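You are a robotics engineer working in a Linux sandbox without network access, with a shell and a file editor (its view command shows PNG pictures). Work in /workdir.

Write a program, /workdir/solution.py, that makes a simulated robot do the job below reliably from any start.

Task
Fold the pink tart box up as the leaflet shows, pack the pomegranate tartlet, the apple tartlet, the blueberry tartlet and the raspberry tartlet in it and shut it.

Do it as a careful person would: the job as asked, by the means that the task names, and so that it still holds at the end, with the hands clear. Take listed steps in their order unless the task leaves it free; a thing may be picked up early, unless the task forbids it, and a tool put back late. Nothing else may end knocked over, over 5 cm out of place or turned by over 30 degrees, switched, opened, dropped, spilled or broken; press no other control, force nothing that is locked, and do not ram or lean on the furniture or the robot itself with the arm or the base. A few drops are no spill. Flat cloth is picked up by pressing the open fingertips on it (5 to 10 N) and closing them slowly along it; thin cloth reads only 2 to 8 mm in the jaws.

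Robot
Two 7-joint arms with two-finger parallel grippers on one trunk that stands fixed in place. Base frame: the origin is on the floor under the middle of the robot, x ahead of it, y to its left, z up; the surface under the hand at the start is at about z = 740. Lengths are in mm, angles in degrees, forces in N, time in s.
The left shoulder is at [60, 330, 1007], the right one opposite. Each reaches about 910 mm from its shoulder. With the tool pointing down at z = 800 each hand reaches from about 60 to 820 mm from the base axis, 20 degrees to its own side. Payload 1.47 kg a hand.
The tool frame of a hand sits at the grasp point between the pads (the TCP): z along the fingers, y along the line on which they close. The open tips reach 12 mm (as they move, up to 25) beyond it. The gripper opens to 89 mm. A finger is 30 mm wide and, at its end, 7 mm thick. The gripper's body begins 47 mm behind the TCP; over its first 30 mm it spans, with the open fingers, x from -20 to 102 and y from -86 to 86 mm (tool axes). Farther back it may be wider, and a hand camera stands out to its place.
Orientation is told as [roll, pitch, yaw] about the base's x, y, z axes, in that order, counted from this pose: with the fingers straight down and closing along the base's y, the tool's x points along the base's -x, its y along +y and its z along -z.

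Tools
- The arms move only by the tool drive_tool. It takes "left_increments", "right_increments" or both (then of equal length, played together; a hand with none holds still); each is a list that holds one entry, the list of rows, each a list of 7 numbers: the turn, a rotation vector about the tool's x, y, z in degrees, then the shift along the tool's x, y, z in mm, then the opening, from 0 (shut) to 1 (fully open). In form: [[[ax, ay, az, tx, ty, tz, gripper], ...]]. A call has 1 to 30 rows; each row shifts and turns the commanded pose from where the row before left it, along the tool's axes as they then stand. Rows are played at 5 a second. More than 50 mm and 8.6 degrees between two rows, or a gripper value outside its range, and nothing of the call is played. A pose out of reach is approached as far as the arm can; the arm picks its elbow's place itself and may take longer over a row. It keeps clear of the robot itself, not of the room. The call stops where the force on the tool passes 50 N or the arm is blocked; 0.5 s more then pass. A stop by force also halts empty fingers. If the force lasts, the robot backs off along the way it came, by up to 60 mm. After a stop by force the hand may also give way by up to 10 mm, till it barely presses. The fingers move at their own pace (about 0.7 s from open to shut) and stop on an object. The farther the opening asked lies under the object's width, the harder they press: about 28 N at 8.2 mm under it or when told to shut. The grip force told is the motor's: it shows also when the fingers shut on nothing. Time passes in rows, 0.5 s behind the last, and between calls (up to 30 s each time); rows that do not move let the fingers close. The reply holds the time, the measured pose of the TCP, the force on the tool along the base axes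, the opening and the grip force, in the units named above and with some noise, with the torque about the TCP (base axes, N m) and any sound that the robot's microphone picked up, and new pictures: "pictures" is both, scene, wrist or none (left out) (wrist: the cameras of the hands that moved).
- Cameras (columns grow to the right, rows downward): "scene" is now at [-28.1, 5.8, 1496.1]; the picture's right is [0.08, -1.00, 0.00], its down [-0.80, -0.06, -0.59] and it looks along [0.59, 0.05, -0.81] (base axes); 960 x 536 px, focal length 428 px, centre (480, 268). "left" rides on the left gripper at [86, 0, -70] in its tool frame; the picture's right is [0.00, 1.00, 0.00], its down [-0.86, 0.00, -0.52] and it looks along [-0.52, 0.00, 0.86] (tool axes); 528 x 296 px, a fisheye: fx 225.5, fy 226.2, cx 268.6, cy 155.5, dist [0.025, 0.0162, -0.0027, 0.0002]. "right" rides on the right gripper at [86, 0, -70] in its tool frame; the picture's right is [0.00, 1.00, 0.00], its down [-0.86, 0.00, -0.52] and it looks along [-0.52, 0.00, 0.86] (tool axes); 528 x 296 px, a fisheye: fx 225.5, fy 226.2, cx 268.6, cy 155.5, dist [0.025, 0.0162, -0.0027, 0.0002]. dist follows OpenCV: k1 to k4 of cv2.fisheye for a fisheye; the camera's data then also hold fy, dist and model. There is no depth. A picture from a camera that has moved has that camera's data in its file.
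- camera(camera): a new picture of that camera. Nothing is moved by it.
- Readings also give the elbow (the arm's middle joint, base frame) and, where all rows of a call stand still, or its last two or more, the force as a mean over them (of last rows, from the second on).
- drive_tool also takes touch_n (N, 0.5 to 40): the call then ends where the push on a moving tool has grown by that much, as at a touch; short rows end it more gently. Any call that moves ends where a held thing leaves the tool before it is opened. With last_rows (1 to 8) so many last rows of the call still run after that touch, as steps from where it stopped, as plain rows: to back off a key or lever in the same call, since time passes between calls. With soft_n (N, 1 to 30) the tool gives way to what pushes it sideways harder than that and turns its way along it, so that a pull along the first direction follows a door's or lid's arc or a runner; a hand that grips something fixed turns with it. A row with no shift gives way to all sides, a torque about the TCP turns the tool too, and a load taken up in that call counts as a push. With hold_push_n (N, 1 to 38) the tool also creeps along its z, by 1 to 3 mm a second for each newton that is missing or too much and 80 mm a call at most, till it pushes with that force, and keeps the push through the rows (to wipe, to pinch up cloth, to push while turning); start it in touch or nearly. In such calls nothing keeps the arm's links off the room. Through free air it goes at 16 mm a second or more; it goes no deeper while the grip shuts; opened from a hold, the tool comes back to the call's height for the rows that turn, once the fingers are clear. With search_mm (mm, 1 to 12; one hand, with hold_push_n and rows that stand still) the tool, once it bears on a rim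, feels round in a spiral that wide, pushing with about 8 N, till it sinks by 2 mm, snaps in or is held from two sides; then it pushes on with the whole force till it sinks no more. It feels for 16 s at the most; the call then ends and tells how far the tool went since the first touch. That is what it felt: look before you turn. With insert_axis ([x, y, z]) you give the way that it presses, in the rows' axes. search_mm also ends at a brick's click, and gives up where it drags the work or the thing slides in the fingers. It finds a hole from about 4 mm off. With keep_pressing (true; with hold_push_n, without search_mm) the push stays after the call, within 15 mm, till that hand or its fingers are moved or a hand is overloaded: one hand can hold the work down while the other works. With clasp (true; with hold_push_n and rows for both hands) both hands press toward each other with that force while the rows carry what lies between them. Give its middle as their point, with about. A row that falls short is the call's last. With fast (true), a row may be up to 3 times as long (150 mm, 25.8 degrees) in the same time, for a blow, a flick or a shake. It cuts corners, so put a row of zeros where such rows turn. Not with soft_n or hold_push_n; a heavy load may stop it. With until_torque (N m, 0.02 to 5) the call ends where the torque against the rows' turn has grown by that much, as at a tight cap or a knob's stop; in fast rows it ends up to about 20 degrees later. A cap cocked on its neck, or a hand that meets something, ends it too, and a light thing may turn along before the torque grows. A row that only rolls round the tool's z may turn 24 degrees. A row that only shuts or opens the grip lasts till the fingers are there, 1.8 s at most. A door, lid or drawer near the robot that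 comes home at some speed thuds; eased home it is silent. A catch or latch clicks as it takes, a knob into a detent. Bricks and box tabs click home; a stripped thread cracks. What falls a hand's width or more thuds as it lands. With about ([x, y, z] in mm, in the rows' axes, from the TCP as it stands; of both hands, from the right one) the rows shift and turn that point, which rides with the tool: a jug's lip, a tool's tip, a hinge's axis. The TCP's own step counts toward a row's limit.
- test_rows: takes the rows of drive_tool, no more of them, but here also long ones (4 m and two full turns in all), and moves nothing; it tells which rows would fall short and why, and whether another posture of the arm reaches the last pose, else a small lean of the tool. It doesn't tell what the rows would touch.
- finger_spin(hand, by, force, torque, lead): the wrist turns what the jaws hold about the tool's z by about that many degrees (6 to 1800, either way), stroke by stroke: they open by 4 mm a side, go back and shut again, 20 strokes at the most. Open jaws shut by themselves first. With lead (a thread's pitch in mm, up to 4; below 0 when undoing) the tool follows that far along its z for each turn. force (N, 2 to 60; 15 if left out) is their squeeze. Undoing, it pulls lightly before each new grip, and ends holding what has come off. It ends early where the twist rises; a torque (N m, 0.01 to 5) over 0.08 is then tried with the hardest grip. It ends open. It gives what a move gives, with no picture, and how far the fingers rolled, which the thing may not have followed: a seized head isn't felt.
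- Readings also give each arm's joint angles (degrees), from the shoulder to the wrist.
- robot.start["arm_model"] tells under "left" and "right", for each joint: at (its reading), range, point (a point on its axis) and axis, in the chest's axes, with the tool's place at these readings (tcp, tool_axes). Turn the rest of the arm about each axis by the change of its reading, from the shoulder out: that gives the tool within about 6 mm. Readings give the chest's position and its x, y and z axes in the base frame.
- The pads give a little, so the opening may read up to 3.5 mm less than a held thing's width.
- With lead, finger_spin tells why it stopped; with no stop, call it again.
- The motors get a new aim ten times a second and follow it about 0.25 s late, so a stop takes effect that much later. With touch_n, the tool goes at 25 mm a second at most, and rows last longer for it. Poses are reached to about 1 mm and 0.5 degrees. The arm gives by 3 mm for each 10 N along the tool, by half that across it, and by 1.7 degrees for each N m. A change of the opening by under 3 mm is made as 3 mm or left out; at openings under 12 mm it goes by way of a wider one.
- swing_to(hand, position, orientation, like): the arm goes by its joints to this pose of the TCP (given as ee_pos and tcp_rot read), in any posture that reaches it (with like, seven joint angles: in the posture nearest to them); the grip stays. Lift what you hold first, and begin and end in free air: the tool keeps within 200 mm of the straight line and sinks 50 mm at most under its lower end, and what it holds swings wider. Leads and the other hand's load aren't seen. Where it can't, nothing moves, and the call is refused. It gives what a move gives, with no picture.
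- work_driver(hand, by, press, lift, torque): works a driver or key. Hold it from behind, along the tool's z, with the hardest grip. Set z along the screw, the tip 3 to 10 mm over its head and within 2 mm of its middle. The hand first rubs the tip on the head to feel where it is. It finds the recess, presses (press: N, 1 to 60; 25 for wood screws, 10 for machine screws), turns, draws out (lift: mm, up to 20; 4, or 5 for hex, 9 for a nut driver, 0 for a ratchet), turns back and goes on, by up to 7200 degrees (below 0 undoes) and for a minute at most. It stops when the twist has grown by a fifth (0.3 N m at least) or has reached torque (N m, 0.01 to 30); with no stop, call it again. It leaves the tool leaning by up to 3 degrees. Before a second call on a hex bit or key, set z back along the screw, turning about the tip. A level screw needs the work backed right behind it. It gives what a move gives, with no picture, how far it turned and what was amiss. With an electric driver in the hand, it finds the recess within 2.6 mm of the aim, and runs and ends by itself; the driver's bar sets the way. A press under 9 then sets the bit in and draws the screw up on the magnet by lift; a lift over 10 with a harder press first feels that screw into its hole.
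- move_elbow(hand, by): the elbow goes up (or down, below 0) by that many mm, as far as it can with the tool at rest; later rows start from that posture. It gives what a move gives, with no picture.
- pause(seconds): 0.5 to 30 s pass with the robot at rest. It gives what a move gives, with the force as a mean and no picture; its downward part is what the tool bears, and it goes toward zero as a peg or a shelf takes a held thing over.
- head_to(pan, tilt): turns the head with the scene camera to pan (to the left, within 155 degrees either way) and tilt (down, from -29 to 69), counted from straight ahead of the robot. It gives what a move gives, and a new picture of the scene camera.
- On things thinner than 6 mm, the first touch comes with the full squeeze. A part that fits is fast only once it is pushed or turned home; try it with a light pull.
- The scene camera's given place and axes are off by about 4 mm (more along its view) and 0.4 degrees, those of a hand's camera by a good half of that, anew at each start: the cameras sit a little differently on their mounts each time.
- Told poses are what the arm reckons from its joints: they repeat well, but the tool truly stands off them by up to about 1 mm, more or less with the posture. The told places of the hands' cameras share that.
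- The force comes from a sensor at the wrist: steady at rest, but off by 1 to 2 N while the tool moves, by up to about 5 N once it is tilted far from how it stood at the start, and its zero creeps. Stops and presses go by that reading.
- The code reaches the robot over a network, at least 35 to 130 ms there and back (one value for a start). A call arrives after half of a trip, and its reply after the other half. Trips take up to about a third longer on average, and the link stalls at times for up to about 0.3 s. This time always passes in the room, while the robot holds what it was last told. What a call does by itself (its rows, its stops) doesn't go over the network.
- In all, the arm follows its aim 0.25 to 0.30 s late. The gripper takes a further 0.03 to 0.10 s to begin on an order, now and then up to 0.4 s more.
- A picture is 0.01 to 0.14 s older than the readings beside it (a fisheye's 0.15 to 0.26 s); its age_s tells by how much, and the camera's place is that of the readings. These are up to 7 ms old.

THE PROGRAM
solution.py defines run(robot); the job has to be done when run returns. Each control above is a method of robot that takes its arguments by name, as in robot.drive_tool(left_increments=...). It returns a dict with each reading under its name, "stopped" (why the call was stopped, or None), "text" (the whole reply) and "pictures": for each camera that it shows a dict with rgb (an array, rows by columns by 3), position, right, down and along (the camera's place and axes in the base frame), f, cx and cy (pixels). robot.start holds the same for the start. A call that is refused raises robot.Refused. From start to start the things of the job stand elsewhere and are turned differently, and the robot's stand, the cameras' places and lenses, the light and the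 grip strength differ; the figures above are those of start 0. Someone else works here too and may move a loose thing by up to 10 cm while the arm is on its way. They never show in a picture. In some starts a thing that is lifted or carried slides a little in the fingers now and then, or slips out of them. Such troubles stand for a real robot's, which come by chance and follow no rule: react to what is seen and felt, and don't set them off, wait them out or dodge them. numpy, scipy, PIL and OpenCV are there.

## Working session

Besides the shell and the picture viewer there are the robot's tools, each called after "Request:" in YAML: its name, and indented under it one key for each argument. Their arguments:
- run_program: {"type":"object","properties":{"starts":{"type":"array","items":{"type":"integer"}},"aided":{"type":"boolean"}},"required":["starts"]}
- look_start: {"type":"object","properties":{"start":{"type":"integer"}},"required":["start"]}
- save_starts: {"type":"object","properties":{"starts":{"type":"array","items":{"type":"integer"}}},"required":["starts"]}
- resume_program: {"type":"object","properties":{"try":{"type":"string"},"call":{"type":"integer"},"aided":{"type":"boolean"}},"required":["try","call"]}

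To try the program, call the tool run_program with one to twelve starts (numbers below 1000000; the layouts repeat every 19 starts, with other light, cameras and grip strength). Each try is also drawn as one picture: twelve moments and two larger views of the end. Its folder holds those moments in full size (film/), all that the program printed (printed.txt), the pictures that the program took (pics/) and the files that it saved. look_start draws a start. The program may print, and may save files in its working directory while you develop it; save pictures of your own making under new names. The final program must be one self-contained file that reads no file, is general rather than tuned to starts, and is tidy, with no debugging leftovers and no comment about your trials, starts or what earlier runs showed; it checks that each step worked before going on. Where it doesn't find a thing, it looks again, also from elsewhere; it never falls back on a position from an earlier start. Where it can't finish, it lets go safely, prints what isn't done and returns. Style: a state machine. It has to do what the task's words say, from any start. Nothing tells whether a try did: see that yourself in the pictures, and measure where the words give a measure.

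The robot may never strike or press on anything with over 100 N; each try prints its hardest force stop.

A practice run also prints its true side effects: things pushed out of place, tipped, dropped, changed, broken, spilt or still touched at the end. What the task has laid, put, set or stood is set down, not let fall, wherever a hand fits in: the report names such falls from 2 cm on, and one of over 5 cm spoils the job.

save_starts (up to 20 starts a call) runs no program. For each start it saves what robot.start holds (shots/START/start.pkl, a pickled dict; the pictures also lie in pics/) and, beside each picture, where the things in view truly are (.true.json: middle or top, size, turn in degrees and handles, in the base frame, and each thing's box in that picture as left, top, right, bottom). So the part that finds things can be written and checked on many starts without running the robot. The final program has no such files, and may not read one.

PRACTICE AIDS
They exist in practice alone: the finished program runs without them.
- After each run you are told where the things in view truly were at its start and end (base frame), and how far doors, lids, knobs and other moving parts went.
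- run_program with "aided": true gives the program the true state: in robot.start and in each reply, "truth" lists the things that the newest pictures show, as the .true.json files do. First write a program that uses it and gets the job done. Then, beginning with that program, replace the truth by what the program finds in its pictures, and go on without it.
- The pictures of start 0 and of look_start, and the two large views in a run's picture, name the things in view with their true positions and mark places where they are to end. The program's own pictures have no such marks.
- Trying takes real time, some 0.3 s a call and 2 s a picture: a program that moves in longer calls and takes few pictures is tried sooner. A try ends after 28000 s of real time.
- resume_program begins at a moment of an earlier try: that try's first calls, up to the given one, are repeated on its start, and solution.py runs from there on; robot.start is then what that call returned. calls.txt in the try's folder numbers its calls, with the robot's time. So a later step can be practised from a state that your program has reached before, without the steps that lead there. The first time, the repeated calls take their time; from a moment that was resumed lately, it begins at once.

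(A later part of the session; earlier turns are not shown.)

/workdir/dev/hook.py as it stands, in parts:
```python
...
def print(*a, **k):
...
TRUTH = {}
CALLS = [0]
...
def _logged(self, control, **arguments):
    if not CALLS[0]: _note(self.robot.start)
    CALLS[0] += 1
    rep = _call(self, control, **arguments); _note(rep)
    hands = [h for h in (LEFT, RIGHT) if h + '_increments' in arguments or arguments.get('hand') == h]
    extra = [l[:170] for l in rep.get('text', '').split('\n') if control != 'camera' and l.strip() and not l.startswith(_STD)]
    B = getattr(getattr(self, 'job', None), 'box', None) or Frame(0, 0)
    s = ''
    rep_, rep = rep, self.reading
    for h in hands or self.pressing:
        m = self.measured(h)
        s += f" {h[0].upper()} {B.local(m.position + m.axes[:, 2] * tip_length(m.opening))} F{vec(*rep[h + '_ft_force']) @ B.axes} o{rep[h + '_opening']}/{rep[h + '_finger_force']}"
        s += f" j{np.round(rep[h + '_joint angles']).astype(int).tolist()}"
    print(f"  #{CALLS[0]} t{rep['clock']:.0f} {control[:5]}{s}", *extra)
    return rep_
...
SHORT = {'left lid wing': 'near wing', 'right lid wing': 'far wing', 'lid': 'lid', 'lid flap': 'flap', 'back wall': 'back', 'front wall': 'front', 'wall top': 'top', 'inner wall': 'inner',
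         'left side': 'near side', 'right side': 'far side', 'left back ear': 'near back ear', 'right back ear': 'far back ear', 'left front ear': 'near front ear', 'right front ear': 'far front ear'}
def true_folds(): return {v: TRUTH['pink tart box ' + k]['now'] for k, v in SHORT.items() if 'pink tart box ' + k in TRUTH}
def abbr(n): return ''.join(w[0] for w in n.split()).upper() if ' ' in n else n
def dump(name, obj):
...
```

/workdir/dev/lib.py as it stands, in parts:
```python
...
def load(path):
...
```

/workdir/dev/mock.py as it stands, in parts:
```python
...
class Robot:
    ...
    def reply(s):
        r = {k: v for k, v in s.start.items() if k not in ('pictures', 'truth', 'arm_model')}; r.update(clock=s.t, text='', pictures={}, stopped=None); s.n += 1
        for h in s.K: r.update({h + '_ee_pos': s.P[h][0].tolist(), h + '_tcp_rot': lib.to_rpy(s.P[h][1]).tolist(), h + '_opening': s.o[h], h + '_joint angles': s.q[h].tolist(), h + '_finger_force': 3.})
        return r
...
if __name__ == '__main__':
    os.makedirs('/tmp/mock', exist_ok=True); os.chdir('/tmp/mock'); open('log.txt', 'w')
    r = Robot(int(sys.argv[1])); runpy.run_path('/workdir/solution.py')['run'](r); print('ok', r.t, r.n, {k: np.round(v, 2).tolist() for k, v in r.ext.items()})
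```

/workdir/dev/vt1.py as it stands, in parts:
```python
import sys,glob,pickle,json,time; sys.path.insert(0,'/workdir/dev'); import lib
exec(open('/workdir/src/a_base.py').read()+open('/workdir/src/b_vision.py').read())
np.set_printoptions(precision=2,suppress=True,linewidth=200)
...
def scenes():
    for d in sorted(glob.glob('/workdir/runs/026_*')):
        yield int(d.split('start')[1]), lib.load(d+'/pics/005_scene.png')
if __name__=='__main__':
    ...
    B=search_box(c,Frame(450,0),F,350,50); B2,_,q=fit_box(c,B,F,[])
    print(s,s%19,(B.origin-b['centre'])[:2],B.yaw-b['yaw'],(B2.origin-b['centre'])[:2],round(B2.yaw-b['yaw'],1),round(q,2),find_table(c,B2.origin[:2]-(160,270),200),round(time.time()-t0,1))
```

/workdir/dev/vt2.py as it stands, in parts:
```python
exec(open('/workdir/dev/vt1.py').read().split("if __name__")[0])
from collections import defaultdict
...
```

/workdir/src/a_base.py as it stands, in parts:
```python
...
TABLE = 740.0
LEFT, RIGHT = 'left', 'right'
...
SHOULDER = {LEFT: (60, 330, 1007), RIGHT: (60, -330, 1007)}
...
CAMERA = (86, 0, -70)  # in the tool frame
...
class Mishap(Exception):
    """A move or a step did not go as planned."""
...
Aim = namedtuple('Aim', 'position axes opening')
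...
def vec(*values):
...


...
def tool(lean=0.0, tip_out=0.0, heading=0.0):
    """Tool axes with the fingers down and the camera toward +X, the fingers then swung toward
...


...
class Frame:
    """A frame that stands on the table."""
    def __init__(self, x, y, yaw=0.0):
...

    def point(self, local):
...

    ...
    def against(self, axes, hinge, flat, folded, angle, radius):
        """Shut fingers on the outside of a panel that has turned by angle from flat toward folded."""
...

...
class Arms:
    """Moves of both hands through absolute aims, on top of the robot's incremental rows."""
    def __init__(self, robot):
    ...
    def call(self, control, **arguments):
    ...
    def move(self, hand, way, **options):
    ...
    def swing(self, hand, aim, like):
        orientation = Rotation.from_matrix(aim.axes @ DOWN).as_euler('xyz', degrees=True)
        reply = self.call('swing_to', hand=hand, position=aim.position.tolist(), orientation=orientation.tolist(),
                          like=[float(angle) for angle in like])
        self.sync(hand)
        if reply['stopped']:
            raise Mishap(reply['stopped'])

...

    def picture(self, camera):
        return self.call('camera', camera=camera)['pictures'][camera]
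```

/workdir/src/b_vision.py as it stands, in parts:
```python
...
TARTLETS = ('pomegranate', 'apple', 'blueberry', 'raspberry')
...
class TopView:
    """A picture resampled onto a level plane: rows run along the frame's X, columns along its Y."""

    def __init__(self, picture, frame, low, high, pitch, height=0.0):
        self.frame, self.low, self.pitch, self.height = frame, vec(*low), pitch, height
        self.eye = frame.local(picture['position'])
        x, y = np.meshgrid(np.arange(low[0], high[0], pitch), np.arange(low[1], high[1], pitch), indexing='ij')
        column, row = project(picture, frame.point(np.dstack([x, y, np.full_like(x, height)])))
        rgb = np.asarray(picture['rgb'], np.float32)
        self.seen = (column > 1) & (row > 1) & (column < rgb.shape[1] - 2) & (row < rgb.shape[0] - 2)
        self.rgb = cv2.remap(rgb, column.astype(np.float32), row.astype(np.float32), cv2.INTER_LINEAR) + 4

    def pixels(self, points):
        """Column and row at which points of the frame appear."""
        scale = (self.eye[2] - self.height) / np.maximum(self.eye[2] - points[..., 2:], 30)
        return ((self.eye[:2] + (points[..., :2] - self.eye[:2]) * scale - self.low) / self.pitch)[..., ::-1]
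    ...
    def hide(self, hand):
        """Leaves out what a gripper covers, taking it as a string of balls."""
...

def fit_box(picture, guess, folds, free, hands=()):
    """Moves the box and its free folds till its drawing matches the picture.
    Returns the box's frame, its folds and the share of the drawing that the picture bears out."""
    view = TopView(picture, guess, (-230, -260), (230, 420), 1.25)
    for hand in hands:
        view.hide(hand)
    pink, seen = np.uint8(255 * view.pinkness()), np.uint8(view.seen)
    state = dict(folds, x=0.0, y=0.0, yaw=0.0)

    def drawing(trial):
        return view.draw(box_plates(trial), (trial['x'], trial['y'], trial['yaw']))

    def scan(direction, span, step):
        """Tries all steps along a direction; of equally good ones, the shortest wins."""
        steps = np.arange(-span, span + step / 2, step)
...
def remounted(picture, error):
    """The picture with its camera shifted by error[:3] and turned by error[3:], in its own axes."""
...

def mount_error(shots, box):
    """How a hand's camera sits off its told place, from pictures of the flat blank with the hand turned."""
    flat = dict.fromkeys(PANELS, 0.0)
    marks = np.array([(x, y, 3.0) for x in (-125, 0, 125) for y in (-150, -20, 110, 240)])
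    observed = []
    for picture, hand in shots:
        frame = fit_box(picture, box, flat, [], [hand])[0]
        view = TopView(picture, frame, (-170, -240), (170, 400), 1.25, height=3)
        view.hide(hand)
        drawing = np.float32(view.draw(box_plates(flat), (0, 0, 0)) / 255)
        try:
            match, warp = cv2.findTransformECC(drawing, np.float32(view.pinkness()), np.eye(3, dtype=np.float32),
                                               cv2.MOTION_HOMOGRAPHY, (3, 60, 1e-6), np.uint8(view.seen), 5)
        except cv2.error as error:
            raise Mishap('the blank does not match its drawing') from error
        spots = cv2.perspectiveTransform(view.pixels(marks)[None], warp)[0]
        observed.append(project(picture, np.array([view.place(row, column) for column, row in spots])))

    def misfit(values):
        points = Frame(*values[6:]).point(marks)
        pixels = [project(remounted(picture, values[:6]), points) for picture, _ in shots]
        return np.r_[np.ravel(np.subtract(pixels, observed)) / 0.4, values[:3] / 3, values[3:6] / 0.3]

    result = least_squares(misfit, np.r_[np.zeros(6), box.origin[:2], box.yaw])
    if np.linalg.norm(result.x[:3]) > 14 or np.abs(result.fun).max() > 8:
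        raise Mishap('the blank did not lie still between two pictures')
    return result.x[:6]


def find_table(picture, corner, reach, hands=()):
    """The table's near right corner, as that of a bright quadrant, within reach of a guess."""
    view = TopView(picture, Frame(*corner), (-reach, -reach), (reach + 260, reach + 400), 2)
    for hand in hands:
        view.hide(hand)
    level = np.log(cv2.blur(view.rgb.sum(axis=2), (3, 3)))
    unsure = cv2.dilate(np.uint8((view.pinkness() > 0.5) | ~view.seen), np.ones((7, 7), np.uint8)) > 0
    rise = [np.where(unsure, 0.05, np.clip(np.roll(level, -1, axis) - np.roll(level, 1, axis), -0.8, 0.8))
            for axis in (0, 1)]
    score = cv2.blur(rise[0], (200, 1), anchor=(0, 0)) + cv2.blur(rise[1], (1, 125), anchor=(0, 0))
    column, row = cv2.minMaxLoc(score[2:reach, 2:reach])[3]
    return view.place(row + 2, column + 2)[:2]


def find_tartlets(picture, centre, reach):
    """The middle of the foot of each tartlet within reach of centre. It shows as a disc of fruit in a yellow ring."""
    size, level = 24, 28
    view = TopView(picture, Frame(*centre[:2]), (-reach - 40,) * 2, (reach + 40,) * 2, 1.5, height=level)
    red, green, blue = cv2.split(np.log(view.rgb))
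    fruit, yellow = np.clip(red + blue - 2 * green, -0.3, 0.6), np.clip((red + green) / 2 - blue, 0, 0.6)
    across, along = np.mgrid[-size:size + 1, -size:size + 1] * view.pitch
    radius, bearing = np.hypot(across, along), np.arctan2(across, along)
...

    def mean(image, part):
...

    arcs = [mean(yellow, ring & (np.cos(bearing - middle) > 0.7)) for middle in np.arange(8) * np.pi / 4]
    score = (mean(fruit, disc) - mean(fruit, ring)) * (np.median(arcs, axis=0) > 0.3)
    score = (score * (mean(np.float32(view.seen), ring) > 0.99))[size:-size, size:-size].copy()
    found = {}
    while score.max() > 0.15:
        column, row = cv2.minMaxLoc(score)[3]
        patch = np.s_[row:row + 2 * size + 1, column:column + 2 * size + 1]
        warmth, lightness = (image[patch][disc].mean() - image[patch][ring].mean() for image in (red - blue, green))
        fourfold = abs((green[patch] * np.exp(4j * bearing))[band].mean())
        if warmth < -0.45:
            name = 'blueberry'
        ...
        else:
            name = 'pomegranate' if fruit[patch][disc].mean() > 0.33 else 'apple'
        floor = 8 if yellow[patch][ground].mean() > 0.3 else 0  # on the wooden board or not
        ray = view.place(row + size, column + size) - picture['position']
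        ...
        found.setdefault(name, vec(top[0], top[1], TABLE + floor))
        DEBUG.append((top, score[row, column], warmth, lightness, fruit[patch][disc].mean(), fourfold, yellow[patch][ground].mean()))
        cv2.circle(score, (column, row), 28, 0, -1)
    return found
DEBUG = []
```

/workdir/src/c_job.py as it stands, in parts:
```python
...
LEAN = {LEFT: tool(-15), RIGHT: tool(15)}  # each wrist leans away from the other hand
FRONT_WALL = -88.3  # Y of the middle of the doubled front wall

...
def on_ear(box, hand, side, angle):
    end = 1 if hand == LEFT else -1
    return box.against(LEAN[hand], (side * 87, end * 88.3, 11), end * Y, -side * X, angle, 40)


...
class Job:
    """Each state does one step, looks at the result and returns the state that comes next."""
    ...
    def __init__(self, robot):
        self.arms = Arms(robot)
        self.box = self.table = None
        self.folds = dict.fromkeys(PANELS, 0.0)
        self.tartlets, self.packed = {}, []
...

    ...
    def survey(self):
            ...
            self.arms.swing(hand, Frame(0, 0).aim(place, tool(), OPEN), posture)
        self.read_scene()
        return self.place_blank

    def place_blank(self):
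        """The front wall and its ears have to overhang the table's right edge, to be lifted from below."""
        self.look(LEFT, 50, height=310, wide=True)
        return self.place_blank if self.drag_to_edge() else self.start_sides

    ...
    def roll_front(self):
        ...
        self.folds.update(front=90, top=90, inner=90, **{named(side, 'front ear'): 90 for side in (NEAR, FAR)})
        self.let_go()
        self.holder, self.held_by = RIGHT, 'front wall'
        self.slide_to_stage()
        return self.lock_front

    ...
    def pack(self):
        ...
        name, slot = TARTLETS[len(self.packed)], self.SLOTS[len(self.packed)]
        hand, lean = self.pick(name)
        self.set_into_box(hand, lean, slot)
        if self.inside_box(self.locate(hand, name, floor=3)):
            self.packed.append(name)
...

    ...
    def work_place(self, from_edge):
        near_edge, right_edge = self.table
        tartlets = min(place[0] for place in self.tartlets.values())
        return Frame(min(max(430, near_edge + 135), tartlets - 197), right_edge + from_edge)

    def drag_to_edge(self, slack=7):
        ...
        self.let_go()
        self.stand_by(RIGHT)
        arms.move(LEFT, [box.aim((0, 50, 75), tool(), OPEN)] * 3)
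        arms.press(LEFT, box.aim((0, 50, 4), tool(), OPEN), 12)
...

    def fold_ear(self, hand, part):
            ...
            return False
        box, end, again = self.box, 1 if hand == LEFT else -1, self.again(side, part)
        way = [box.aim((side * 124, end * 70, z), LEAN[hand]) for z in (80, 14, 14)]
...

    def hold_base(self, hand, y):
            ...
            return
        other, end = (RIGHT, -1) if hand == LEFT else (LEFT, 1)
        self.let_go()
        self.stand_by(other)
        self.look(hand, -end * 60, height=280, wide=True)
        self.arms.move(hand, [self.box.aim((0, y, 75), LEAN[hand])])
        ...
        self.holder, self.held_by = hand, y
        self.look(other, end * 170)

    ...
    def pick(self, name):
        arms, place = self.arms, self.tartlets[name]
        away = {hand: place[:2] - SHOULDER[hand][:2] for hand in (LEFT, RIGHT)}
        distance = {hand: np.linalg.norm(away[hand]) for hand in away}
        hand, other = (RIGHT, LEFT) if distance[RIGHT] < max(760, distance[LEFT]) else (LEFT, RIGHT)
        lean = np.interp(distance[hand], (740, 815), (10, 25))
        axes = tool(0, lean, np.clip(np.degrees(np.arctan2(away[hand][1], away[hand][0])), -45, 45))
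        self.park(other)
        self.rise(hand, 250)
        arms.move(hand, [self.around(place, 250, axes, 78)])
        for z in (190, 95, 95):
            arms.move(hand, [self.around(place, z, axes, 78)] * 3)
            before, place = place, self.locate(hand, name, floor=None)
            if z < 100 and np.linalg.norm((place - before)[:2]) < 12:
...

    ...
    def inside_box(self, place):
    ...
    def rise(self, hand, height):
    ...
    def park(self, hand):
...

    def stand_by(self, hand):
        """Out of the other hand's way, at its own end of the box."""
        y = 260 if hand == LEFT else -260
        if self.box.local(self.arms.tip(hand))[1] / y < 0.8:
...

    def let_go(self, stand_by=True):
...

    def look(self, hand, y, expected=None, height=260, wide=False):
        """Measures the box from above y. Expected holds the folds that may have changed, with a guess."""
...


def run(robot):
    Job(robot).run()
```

```bash
cd /workdir && python3 - <<'E'
s=open('src/b_vision.py').read()
s=s.replace('''    def __init__(self, picture, frame, low, high, pitch, height=0.0):''','''    def __init__(self, picture, frame, low, high, pitch, height=0.0):''')
s=s.replace('''cv2.INTER_LINEAR) + 4

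''','''cv2.INTER_LINEAR) + 4
        for hand in picture['hands']:
            self.hide(hand)

''')
s=s.replace("def fit_box(picture, guess, folds, free, hands=()):","def fit_box(picture, guess, folds, free=()):")
s=s.replace("""    for hand in hands:
        view.hide(hand)
""","")
s=s.replace("def mount_error(shots, box):","def mount_error(pictures, box):").replace("    for picture, hand in shots:\n        frame = fit_box(picture, box, flat, [], [hand])[0]","    for picture in pictures:\n        frame = fit_box(picture, box, flat)[0]")
s=s.replace("        view.hide(hand)\n        drawing","        drawing").replace("for picture, _ in shots]","for picture in pictures]")
s=s.replace("def find_table(picture, corner, reach, hands=()):","def find_table(picture, corner, reach):")
s=s.replace('''def find_tartlets(picture, centre, reach):
    """The middle of the foot of each tartlet within reach of centre. It shows as a disc of fruit in a yellow ring."""''','''def find_board(picture, box):
    """The middle of the long wooden board behind the blank."""
    view = TopView(picture, Frame(*box.origin[:2]), (0, -520), (520, 520), 4, height=8)
    red, green, blue = cv2.split(np.log(view.rgb))
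    wood = np.clip((red + green) / 2 - blue, 0, 0.5) * view.seen
    _, score, _, (column, row) = cv2.minMaxLoc(cv2.blur(wood, (91, 17)) - cv2.blur(wood, (109, 35)))
    return view.place(row, column) if score > 0.06 else None


def find_tartlets(picture, centre, reach):
    """The middle of the foot of each tartlet within reach of centre: a disc of fruit in a yellow ring."""''')
s=s.replace("(np.median(arcs, axis=0) > 0.3)","(np.sort(arcs, axis=0)[1] > 0.3)").replace("while score.max() > 0.15:","while score.max() > 0.17:").replace(".mean() > 0.33 else",".mean() > 0.3 else")
s=s.replace("""        warmth, lightness = (image[patch][disc].mean() - image[patch][ring].mean() for image in (red - blue, green))
""","""        warmth = (red - blue)[patch][disc].mean() - (red - blue)[patch][ring].mean()
""")
s=s.replace("        DEBUG.append((top, score[row, column], warmth, lightness, fruit[patch][disc].mean(), fourfold, yellow[patch][ground].mean()))\n","").replace("DEBUG = []\n","")
open('src/b_vision.py','w').write(s)

s=open('src/a_base.py').read()
s=s.replace('''    def picture(self, camera):
        return self.call('camera', camera=camera)['pictures'][camera]
''','''    def picture(self, camera, control='camera', **arguments):
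        """A new picture, with the places of the hands that may show in it."""
        picture = self.call(control, **(arguments or {'camera': camera}))['pictures'][camera]
        return dict(picture, position=vec(*picture['position']), hands=[*map(self.measured, (LEFT, RIGHT))])
''')
open('src/a_base.py','w').write(s)

s=open('src/c_job.py').read()
s=s.replace('''        self.box = self.table = None
''','''        self.box = self.corner = self.board = None
        self.mount = {}
''')
s=s.replace('''        self.read_scene()
        return self.place_blank
''','''        pan = (0, 20, -20, 0)[self.tries['survey'] - 1]
        picture = self.arms.picture('scene', 'head_to', pan=pan, tilt=52)
        box, _, borne_out = fit_box(picture, search_box(picture, Frame(450, 0), self.folds, 350, 50), self.folds)
        self.board = find_board(picture, box)
        if borne_out < 0.85 or self.board is None:
            return self.survey
        self.box, self.corner = box, find_table(picture, box.origin[:2] - (160, 270), 200)
        return self.calibrate

    def calibrate(self):
        """The flat blank serves as a target to find how each hand's camera sits."""
        hand = next((hand for hand in (RIGHT, LEFT) if hand not in self.mount), None)
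        if not hand:
            return self.find_row
        self.park(OTHER[hand])
        pictures = [self.view_from(hand, self.box.point((0, 60, height)), heading)
                    for heading, height in ((-45, 330), (45, 270), (0, 310))]
        self.measure(pictures[-1], {})
        self.mount[hand] = mount_error(pictures, self.box)
        self.corner = find_table(remounted(pictures[-1], self.mount[hand]), self.corner, 30)
        return self.calibrate

    def find_row(self):
        self.search_tartlets(TARTLETS)
        return self.place_blank
''')
s=s.replace("self.look(LEFT, 50, height=310, wide=True)","self.stand_by(RIGHT)\n        self.look(LEFT, 50, height=310)").replace(", wide=True)",")")
s=s.replace('''        near_edge, right_edge = self.table
        tartlets = min(place[0] for place in self.tartlets.values())
        return Frame(min(max(430, near_edge + 135), tartlets - 197), right_edge + from_edge)''','''        near_edge, right_edge = self.corner
        return Frame(min(max(430, near_edge + 135), self.board[0] - 205), right_edge + from_edge)''')
s=s.replace('''        other, end = (RIGHT, -1) if hand == LEFT else (LEFT, 1)
        self.let_go()
        self.stand_by(other)
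        self.look(hand, -end * 60, height=280)''','''        self.let_go()
        self.stand_by(OTHER[hand])
        self.look(hand, END[hand] * 60, height=280)''')
s=s.replace("        self.look(other, end * 170)","        self.look(OTHER[hand], END[hand] * -170)")
s=s.replace("    end = 1 if hand == LEFT else -1\n    return box.against(LEAN[hand], (side * 87, end * 88.3, 11), end * Y,","    return box.against(LEAN[hand], (side * 87, END[hand] * 88.3, 11), END[hand] * Y,")
s=s.replace("self.box, 1 if hand == LEFT else -1, self.again","self.box, END[hand], self.again").replace("y = 260 if hand == LEFT else -260","y = 260 * END[hand]")
s=s.replace("FRONT_WALL = -88.3","END = {LEFT: 1, RIGHT: -1}  # the end of the box, along Y, at which a hand works\nOTHER = {LEFT: RIGHT, RIGHT: LEFT}\nFRONT_WALL = -88.3")
s=s.replace('''        away = {hand: place[:2] - SHOULDER[hand][:2] for hand in (LEFT, RIGHT)}
        distance = {hand: np.linalg.norm(away[hand]) for hand in away}
        hand, other = (RIGHT, LEFT) if distance[RIGHT] < max(760, distance[LEFT]) else (LEFT, RIGHT)
        lean = np.interp(distance[hand], (740, 815), (10, 25))
        axes = tool(0, lean, np.clip(np.degrees(np.arctan2(away[hand][1], away[hand][0])), -45, 45))
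        self.park(other)
        self.rise(hand, 250)
''','''        hand = self.free_hand_for(place)
        away = (place - SHOULDER[hand])[:2]
        lean = np.interp(np.linalg.norm(away), (740, 815), (10, 25))
        axes = tool(0, lean, np.clip(np.degrees(np.arctan2(away[1], away[0])), -45, 45))
''')
s=s.replace("self.locate(hand, name, floor=None)","self.locate(hand, name, place)")
s=s.replace('''        hand, lean = self.pick(name)
''','''        if name not in self.tartlets:
            self.search_tartlets([name])
        hand, lean = self.pick(name)
''')
s=s.replace("arms, place = self.arms, self.tartlets[name]","arms, place = self.arms, self.tartlets.pop(name)")
s=s.replace("self.inside_box(self.locate(hand, name, floor=3))","self.inside_box(self.locate(hand, name, self.box.origin))")
s=s.replace('''    def stand_by(self, hand):''','''    def free_hand_for(self, place):
        """Chooses the hand that reaches a place well, raises it and parks the other."""
        left, right = (np.linalg.norm((place - SHOULDER[hand])[:2]) for hand in (LEFT, RIGHT))
        hand = RIGHT if right < max(760, left) else LEFT
        self.park(OTHER[hand])
        self.rise(hand, 250)
        return hand

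    def stand_by(self, hand):''')
i=s.index('    def look(self, hand, y'); j=s.index('\n\ndef run(robot)')
s=s[:i]+'''    def picture(self, hand):
        return remounted(self.arms.picture(hand), self.mount.get(hand, np.zeros(6)))

    def view_from(self, hand, eye, heading=0.0):
        """A picture straight down from eye, or from as near to the robot as the arm allows."""
        axes = tool(0, 15, heading)
        self.arms.move(hand, [Aim(vec(max(eye[0], 440), *eye[1:]) - axes @ CAMERA, axes, 0.0)] * 3)
        return self.picture(hand)

    def look(self, hand, y, expected=None, height=260):
        """Measures the box from above y. Expected holds the folds that may have changed, with a guess."""
        self.measure(self.view_from(hand, self.box.point((20, y, height))), expected or {})

    def measure(self, picture, expected):
        folds = {**self.folds, **expected}
        found = search_box(picture, self.box, folds, 140, 35)
        moved = np.linalg.norm(found.origin - self.box.origin) > 14 or abs(found.yaw - self.box.yaw) > 4
        box, folds, borne_out = fit_box(picture, found if moved else self.box, folds, list(expected))
        if borne_out < 0.7:
            raise Mishap('the box does not look as expected')
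        self.box, self.folds = box, folds

    def search_tartlets(self, names):
        """Looks over the board, then beside it and over the box, till all of these are found."""
        places = [self.board + (0, y, 0) for y in (0, -150, 150)] + [self.box.origin + (x, 0, 0) for x in (130, 0)]
        for place in places:
            picture = self.view_from(self.free_hand_for(place), vec(*place[:2], TABLE + 340))
            self.tartlets.update(find_tartlets(picture, place, 200))
            if all(name in self.tartlets for name in names):
                return
        raise Mishap('a tartlet is nowhere to be seen')

    def locate(self, hand, name, around):
        found = find_tartlets(self.picture(hand), around, 130)
        if name not in found:
            raise Mishap(f'the {name} tartlet is not where it was')
        return found[name]
'''+s[j:]
open('src/c_job.py','w').write(s)
E
cat > dev/aid.py <<'E'

# ---- aided stand-ins: the truth overrides estimates that are far off; every look is dumped
LOOKS = []
OVERRIDE = True
def _state_logger(name):
    f = getattr(Job, name)
    def g(self):
        self.arms.job = self
        print(f'== {name} t{self.arms.reading["clock"]:.0f} #{CALLS[0]}')
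        if hasattr(self.arms.robot, 'tag'): self.arms.robot.tag = name
        if name == STOP_AT: raise SystemExit
        return f(self)
    g.__name__ = name; setattr(Job, name, g)
STOP_AT = None
for _n in ('survey calibrate find_row place_blank start_sides set_sides fold_front_ears fold_back_ears square_sides bend_front roll_front lock_front '
           'raise_back lay_lid fold_flap fold_wings open_lid pack shut_lid check_lid finish recover').split(): _state_logger(_n)
def _save(**k):
    LOOKS.append(k)
    with open('looks.pkl', 'ab') as f: pickle.dump(k, f)
def _fresh(name): return name in TRUTH and TRUTH[name]['at'] == CALLS[0]
_measure = Job.measure
def _aided_measure(self, picture, expected):
    before = (self.box.origin[0], self.box.origin[1], self.box.yaw), dict(self.folds)
    tf = {v: TRUTH['pink tart box ' + k]['now'] for k, v in SHORT.items() if _fresh('pink tart box ' + k)}
    b = TRUTH.get('pink tart box') if _fresh('pink tart box') else None
    ok = cv2.imencode('.png', picture['rgb'])[1]
    _save(kind='box', call=CALLS[0], picture=dict(picture, rgb=ok, hands=[tuple(h) for h in picture['hands']]), before=before, expected=expected, folds=tf, box=b)
    try: _measure(self, picture, expected)
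    except Mishap as e:
        print('   MEASURE FAILED', e)
        if not (OVERRIDE and b): raise
    s = f'   box {self.box.origin[:2]} {self.box.yaw:.1f}'
    if b:
        e = self.box.origin[:2] - b['centre'][:2]; ey = self.box.yaw - b['yaw']; s += f' err {e} {ey:.1f} tilt {b["tilt"]}'
        if OVERRIDE and (np.abs(e).max() > 4 or abs(ey) > 1.5) and len(self.mount) == 2: self.box = Frame(*b['centre'][:2], b['yaw']); s += ' OVERRIDE'
    for k in self.folds:
        t = tf.get(k)
        if k in expected or (t is not None and abs(t - self.folds[k]) > 6): s += f' {abbr(k)}={self.folds[k]:.0f}' + (f'/{t:.0f}' if t is not None else '')
        if OVERRIDE and k in expected and t is not None and abs(t - self.folds[k]) > 4: self.folds[k] = t; s += '!'
    print(s)
Job.measure = _aided_measure
_find_tartlets = find_tartlets
def find_tartlets(picture, centre, reach):
    found = _find_tartlets(picture, centre, reach); T = {n: TRUTH[n + ' tartlet'] for n in TARTLETS if _fresh(n + ' tartlet')}
    _save(kind='tartlets', call=CALLS[0], picture=dict(picture, rgb=cv2.imencode('.png', picture['rgb'])[1], hands=[tuple(h) for h in picture['hands']]), centre=centre, reach=reach, truth=T)
    print('   tartlets', *[f"{n[0]}{p - (0, 0, TABLE)}" + (f"e{(p - T[n]['centre'])[:2]}" if n in T else '') for n, p in found.items()], 'missing', [n[0] for n in T if n not in found])
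    if OVERRIDE:
        for n, t in T.items():
            if n not in found or np.abs((found[n] - t['centre'])[:2]).max() > 8: found[n] = vec(*t['centre'][:2], t['foot_top_z'][0])
    return found
_mount_error = mount_error
def mount_error(pictures, box):
    _save(kind='mount', pictures=[dict(p, rgb=cv2.imencode('.png', p['rgb'])[1], hands=[tuple(h) for h in p['hands']]) for p in pictures], before=(*box.origin[:2], box.yaw), box=TRUTH.get('pink tart box'))
    e = _mount_error(pictures, box); print('   mount', np.round(e, 2).tolist()); return e
_find_table = find_table
def find_table(picture, corner, reach):
    c = _find_table(picture, corner, reach); print('   corner', c); return c
_run = run
def run(robot):
    try: _run(robot)
    except SystemExit: pass
    print('END', {abbr(k): v for k, v in true_folds().items()})
E
python3 - <<'E'
s=open('/workdir/dev/hook.py').read()
s=s.replace("for h in hands or self.pressing:","for h in hands:").replace("""        s += f" j{np.round(rep[h + '_joint angles']).astype(int).tolist()}\"""","""        if extra or control == 'swing_to': s += f" j{np.round(rep[h + '_joint angles']).astype(int).tolist()}\"""")
s=s.replace("""    print(f"  #{CALLS[0]} t""","""    if control != 'camera': print(f"  #{CALLS[0]} t""")
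open('/workdir/dev/hook.py','w').write(s)
s=open('/workdir/dev/vt1.py').read()
s=s.replace("lib.load(d+'/pics/005_scene.png')","dict(lib.load(d+'/pics/005_scene.png'),hands=[])").replace("round(time.time()-t0,1))","find_board(c,B2)[:2]-np.mean([T[k+' tartlet']['centre'][:2] for k in TARTLETS],0))")
open('/workdir/dev/vt1.py','w').write(s)
E
python3 dev/vt1.py | cut -c1-120
cat > dev/mockaid.py <<'E'

# ---- mock stand-ins: everything turns out as expected
def _m(self, picture, expected):
    self.folds.update(expected)
Job.measure = _m
def mount_error(p, b): return np.zeros(6)
EDGE = {5:(204,-203),7:(205,-400),10:(341,-250),11:(305,-250),12:(205,-400),13:(305,-300),14:(305,-352),15:(205,-200),18:(205,-400),0:(305,-350),3:(305,-350),4:(305,-250)}
import sys
def find_table(picture, corner, reach): return vec(*EDGE[int(sys.argv[1])]) if int(sys.argv[1]) in EDGE else _find_table(picture, corner, reach) if reach > 100 else corner
def search_box(*a): b = TRUTH['pink tart box']; return Frame(*b['centre'][:2], b['yaw'])
def fit_box(p, g, f, free=()): return g, f, 1
def find_board(p, b): return np.mean([TRUTH[k + ' tartlet']['centre'] for k in TARTLETS], 0)
def find_tartlets(p, c, r): return {k: vec(*TRUTH[k + ' tartlet']['centre'][:2], 748) for k in TARTLETS}
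Job.inside_box = lambda s, p: True
Arms.opening = lambda s, h: 9.8 if 1 < s.reading[h + '_opening'] < 4 else s.reading[h + '_opening']
E
python3 - <<'E'
s=open('/workdir/dev/mock.py').read()
s=s.replace("text='', pictures={}, stopped=None); s.n","text='heard: click', pictures={}, stopped=None); s.n")
s=s.replace("print('ok', r.t, r.n, {k: np.round(v, 2).tolist() for k, v in r.ext.items()})","print(sys.argv[1], 'ok', round(r.t), r.n, {k[0] + k[1][0].upper(): np.round(v, 2).tolist() for k, v in r.ext.items() if v[0] > .01 or v[1] > 725 or v[2] > 160 or v[3] > 150}, open('log.txt').read().splitlines()[-2])")
s=s.replace("os.makedirs('/tmp/mock', exist_ok=True); os.chdir('/tmp/mock')","d = '/tmp/mock/' + sys.argv[1]; os.makedirs(d, exist_ok=True); os.chdir(d)").replace("'/workdir/solution.py'","'/tmp/mock/solution.py'")
open('/workdir/dev/mock.py','w').write(s)
E
cat > dev/mock.sh <<'E'
#!/bin/bash
cd /workdir; mkdir -p /tmp/mock; cat src/*.py dev/hook.py dev/aid.py dev/mockaid.py > /tmp/mock/solution.py
echo ${@:-$(seq 0 18)} | tr ' ' '\n' | OMP_NUM_THREADS=1 xargs -P $(nproc) -n 1 python3 dev/mock.py 2>&1 | cut -c1-600
E
chmod +x dev/mock.sh; nproc; time dev/mock.sh 0
```

```text
100 5 [-4. -3.] -0.5 [-0.93 -4.62] -0.5 0.99 [ 195.07 -207.62] [-4.18 -1.62]
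102 7 [1. 1.] 0.0 [-0.56  0.38] -0.3 0.99 [ 204.44 -398.62] [-1.06  1.63]
105 10 [5. 4.] 0.0 [4.8  2.06] -0.3 0.99 [ 345.8  -247.94] [3.05 6.06]
106 11 [-3. -1.] 2.5 [-4.01 -1.64] 0.6 0.99 [ 300.99 -250.64] [-8.26  1.36]
107 12 [ 15. -12.] 0.0 [14.15 -9.  ] 0.1 0.99 [ 219.15 -411.  ] [ 8.15 -7.  ]
108 13 [-10.   0.] 0.5 [-11.1    0.18] 0.6 0.99 [ 294.9  -299.82] [-17.35   1.18]
109 14 [-7.  6.] -0.5 [-5.62  6.96] 0.5 0.99 [ 299.38 -347.04] [-8.12  7.71]
110 15 [1. 1.] 1.0 [-0.75  2.  ] 0.4 0.98 [ 204.25 -195.  ] [-8.5  4. ]
113 18 [3. 2.] 0.5 [2.59 0.82] -0.9 0.99 [ 207.59 -401.18] [-0.16  1.82]
95 0 [-11.  10.] -2.0 [-9.35 11.61] -0.4 0.99 [ 295.65 -340.39] [-11.85  16.11]
98 3 [ 7. -5.] 1.0 [ 6.11 -4.86] 0.2 0.99 [ 311.11 -355.86] [ 4.11 -1.61]
99 4 [-4.  1.] 0.5 [-3.15 -1.22] 0.3 0.98 [ 300.85 -248.22] [-11.15   0.78]
2
0 ok 563 245 {'set_sidesR': [0.0, 458.45, 173.48, 34.47], 'fold_front_earsR': [0.0, 435.25, 168.87, 42.58], 'square_sidesR': [0.0, 447.75, 170.89, 32.64], 'fold_wingsL': [0.0, 465.07, 165.71, 67.31], 'packR': [0.05, 648.05, 158.91, 88.72], 'packL': [0.11, 648.89, 126.36, 28.8], 'check_lidR': [0.0, 277.02, 165.27, 23.54], 'finishR': [0.0, 439.35, 160.06, 17.48]} The box is folded, packed and shut.
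real	0m3.723s
user	0m3.584s
sys	0m0.101s
```

```bash
cd /workdir && sed -i 's/v\[2\] > 160/v[2] > 174/' dev/mock.py && dev/mock.sh | sed 's/The box is folded, packed and shut.//' | tr -d "'" | cut -c1-420
```

```text
0 ok 563 245 {packR: [0.05, 648.05, 158.91, 88.72], packL: [0.11, 648.89, 126.36, 28.8]} 
1 ok 561 245 {packR: [4.02, 645.63, 142.71, 171.59], packL: [0.02, 642.77, 127.15, 22.77], shut_lidR: [4.48, 632.36, 0.0, 166.64], check_lidR: [3.94, 632.36, 0.0, 156.87], finishR: [4.2, 632.36, 0.0, 104.26]} 
2 ok 555 242 {start_sidesR: [0.0, 564.79, 162.41, 150.49], set_sidesR: [0.0, 446.74, 175.12, 28.11], packR: [0.05, 647.94, 158.28, 107.3]} 
3 ok 555 242 {} 
5 ok 553 242 {start_sidesR: [0.0, 475.75, 162.2, 160.89], set_sidesR: [0.0, 394.34, 178.4, 15.82], fold_front_earsR: [0.0, 370.85, 179.28, 30.98], square_sidesR: [0.0, 383.5, 175.84, 23.59], fold_wingsL: [0.07, 393.93, 181.0, 73.02]} 
4 ok 563 244 {start_sidesR: [0.0, 548.8, 160.93, 151.21], packL: [1.98, 648.82, 136.58, 107.41], shut_lidL: [2.42, 632.46, 0.0, 50.58]} 
6 ok 553 242 {start_sidesR: [0.0, 562.84, 162.46, 150.61], set_sidesR: [0.0, 446.83, 175.01, 27.54]} 
7 ok 553 242 {start_sidesR: [0.0, 591.74, 159.24, 151.61], set_sidesR: [0.0, 408.8, 180.86, 41.67], fold_front_earsR: [0.0, 394.1, 175.91, 51.82], square_sidesR: [0.0, 401.33, 178.82, 41.02]} 
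8 ok 563 245 {set_sidesR: [0.0, 450.78, 174.93, 35.27], packR: [0.05, 648.53, 160.46, 83.3], packL: [2.21, 642.91, 123.13, 29.35], shut_lidL: [2.52, 632.41, 0.0, 53.48]} 
9 ok 556 242 {start_sidesR: [0.0, 564.29, 162.45, 150.52], set_sidesR: [0.0, 446.59, 175.13, 27.97], packR: [4.55, 646.17, 144.16, 170.64], shut_lidR: [4.18, 632.45, 0.0, 174.51], check_lidR: [3.04, 632.45, 0.0, 32.86], finishR: [3.3, 632.45, 0.0, 40.48]} 
10 ok 553 242 {packR: [0.05, 647.91, 132.3, 95.54], packL: [1.74, 648.75, 124.16, 99.9]} 
11 ok 554 242 {start_sidesR: [0.0, 548.77, 160.99, 151.23], packR: [2.27, 645.58, 139.26, 58.74], packL: [2.21, 642.91, 131.77, 103.05], shut_lidR: [4.52, 632.43, 0.0, 171.8], shut_lidL: [2.43, 632.5, 0.0, 49.46], check_lidR: [3.33, 632.43, 0.0, 17.13], finishR: [3.63, 632.43, 0.0, 59.03]} 
12 ok 554 242 {start_sidesR: [0.0, 596.11, 159.27, 150.74], set_sidesR: [0.0, 415.91, 179.59, 41.46], fold_front_earsR: [0.0, 397.29, 174.64, 51.24], square_sidesR: [0.0, 408.34, 177.52, 40.81]} 
13 ok 554 242 {packR: [0.05, 647.99, 156.34, 109.68]} 
14 ok 555 242 {} 
15 ok 558 245 {start_sidesR: [0.0, 489.24, 162.17, 158.96], set_sidesR: [0.0, 410.91, 175.32, 15.67], fold_front_earsR: [0.0, 389.47, 175.65, 29.78], fold_wingsL: [0.0, 412.06, 179.3, 72.86], packR: [2.51, 645.37, 143.66, 130.14], shut_lidR: [2.3, 632.44, 0.0, 116.49], check_lidR: [2.17, 632.44, 0.0, 78.49], finishR: [2.3, 632.44, 0.0, 70.1]} 
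16 ok 553 242 {start_sidesR: [0.0, 538.68, 163.23, 152.82], packR: [0.03, 647.56, 155.22, 114.32]} 
17 ok 554 242 {start_sidesR: [0.0, 572.78, 162.12, 151.99], set_sidesR: [0.0, 415.21, 180.87, 35.11], fold_front_earsR: [0.0, 394.99, 176.14, 46.48], square_sidesR: [0.0, 407.48, 178.54, 34.22], fold_wingsL: [0.0, 428.44, 174.08, 69.58]} 
18 ok 569 245 {start_sidesR: [0.0, 596.42, 159.26, 150.67], set_sidesR: [0.0, 416.46, 179.47, 41.4], fold_front_earsR: [0.0, 397.84, 174.53, 51.16], square_sidesR: [0.0, 408.91, 177.4, 40.76]} 
```

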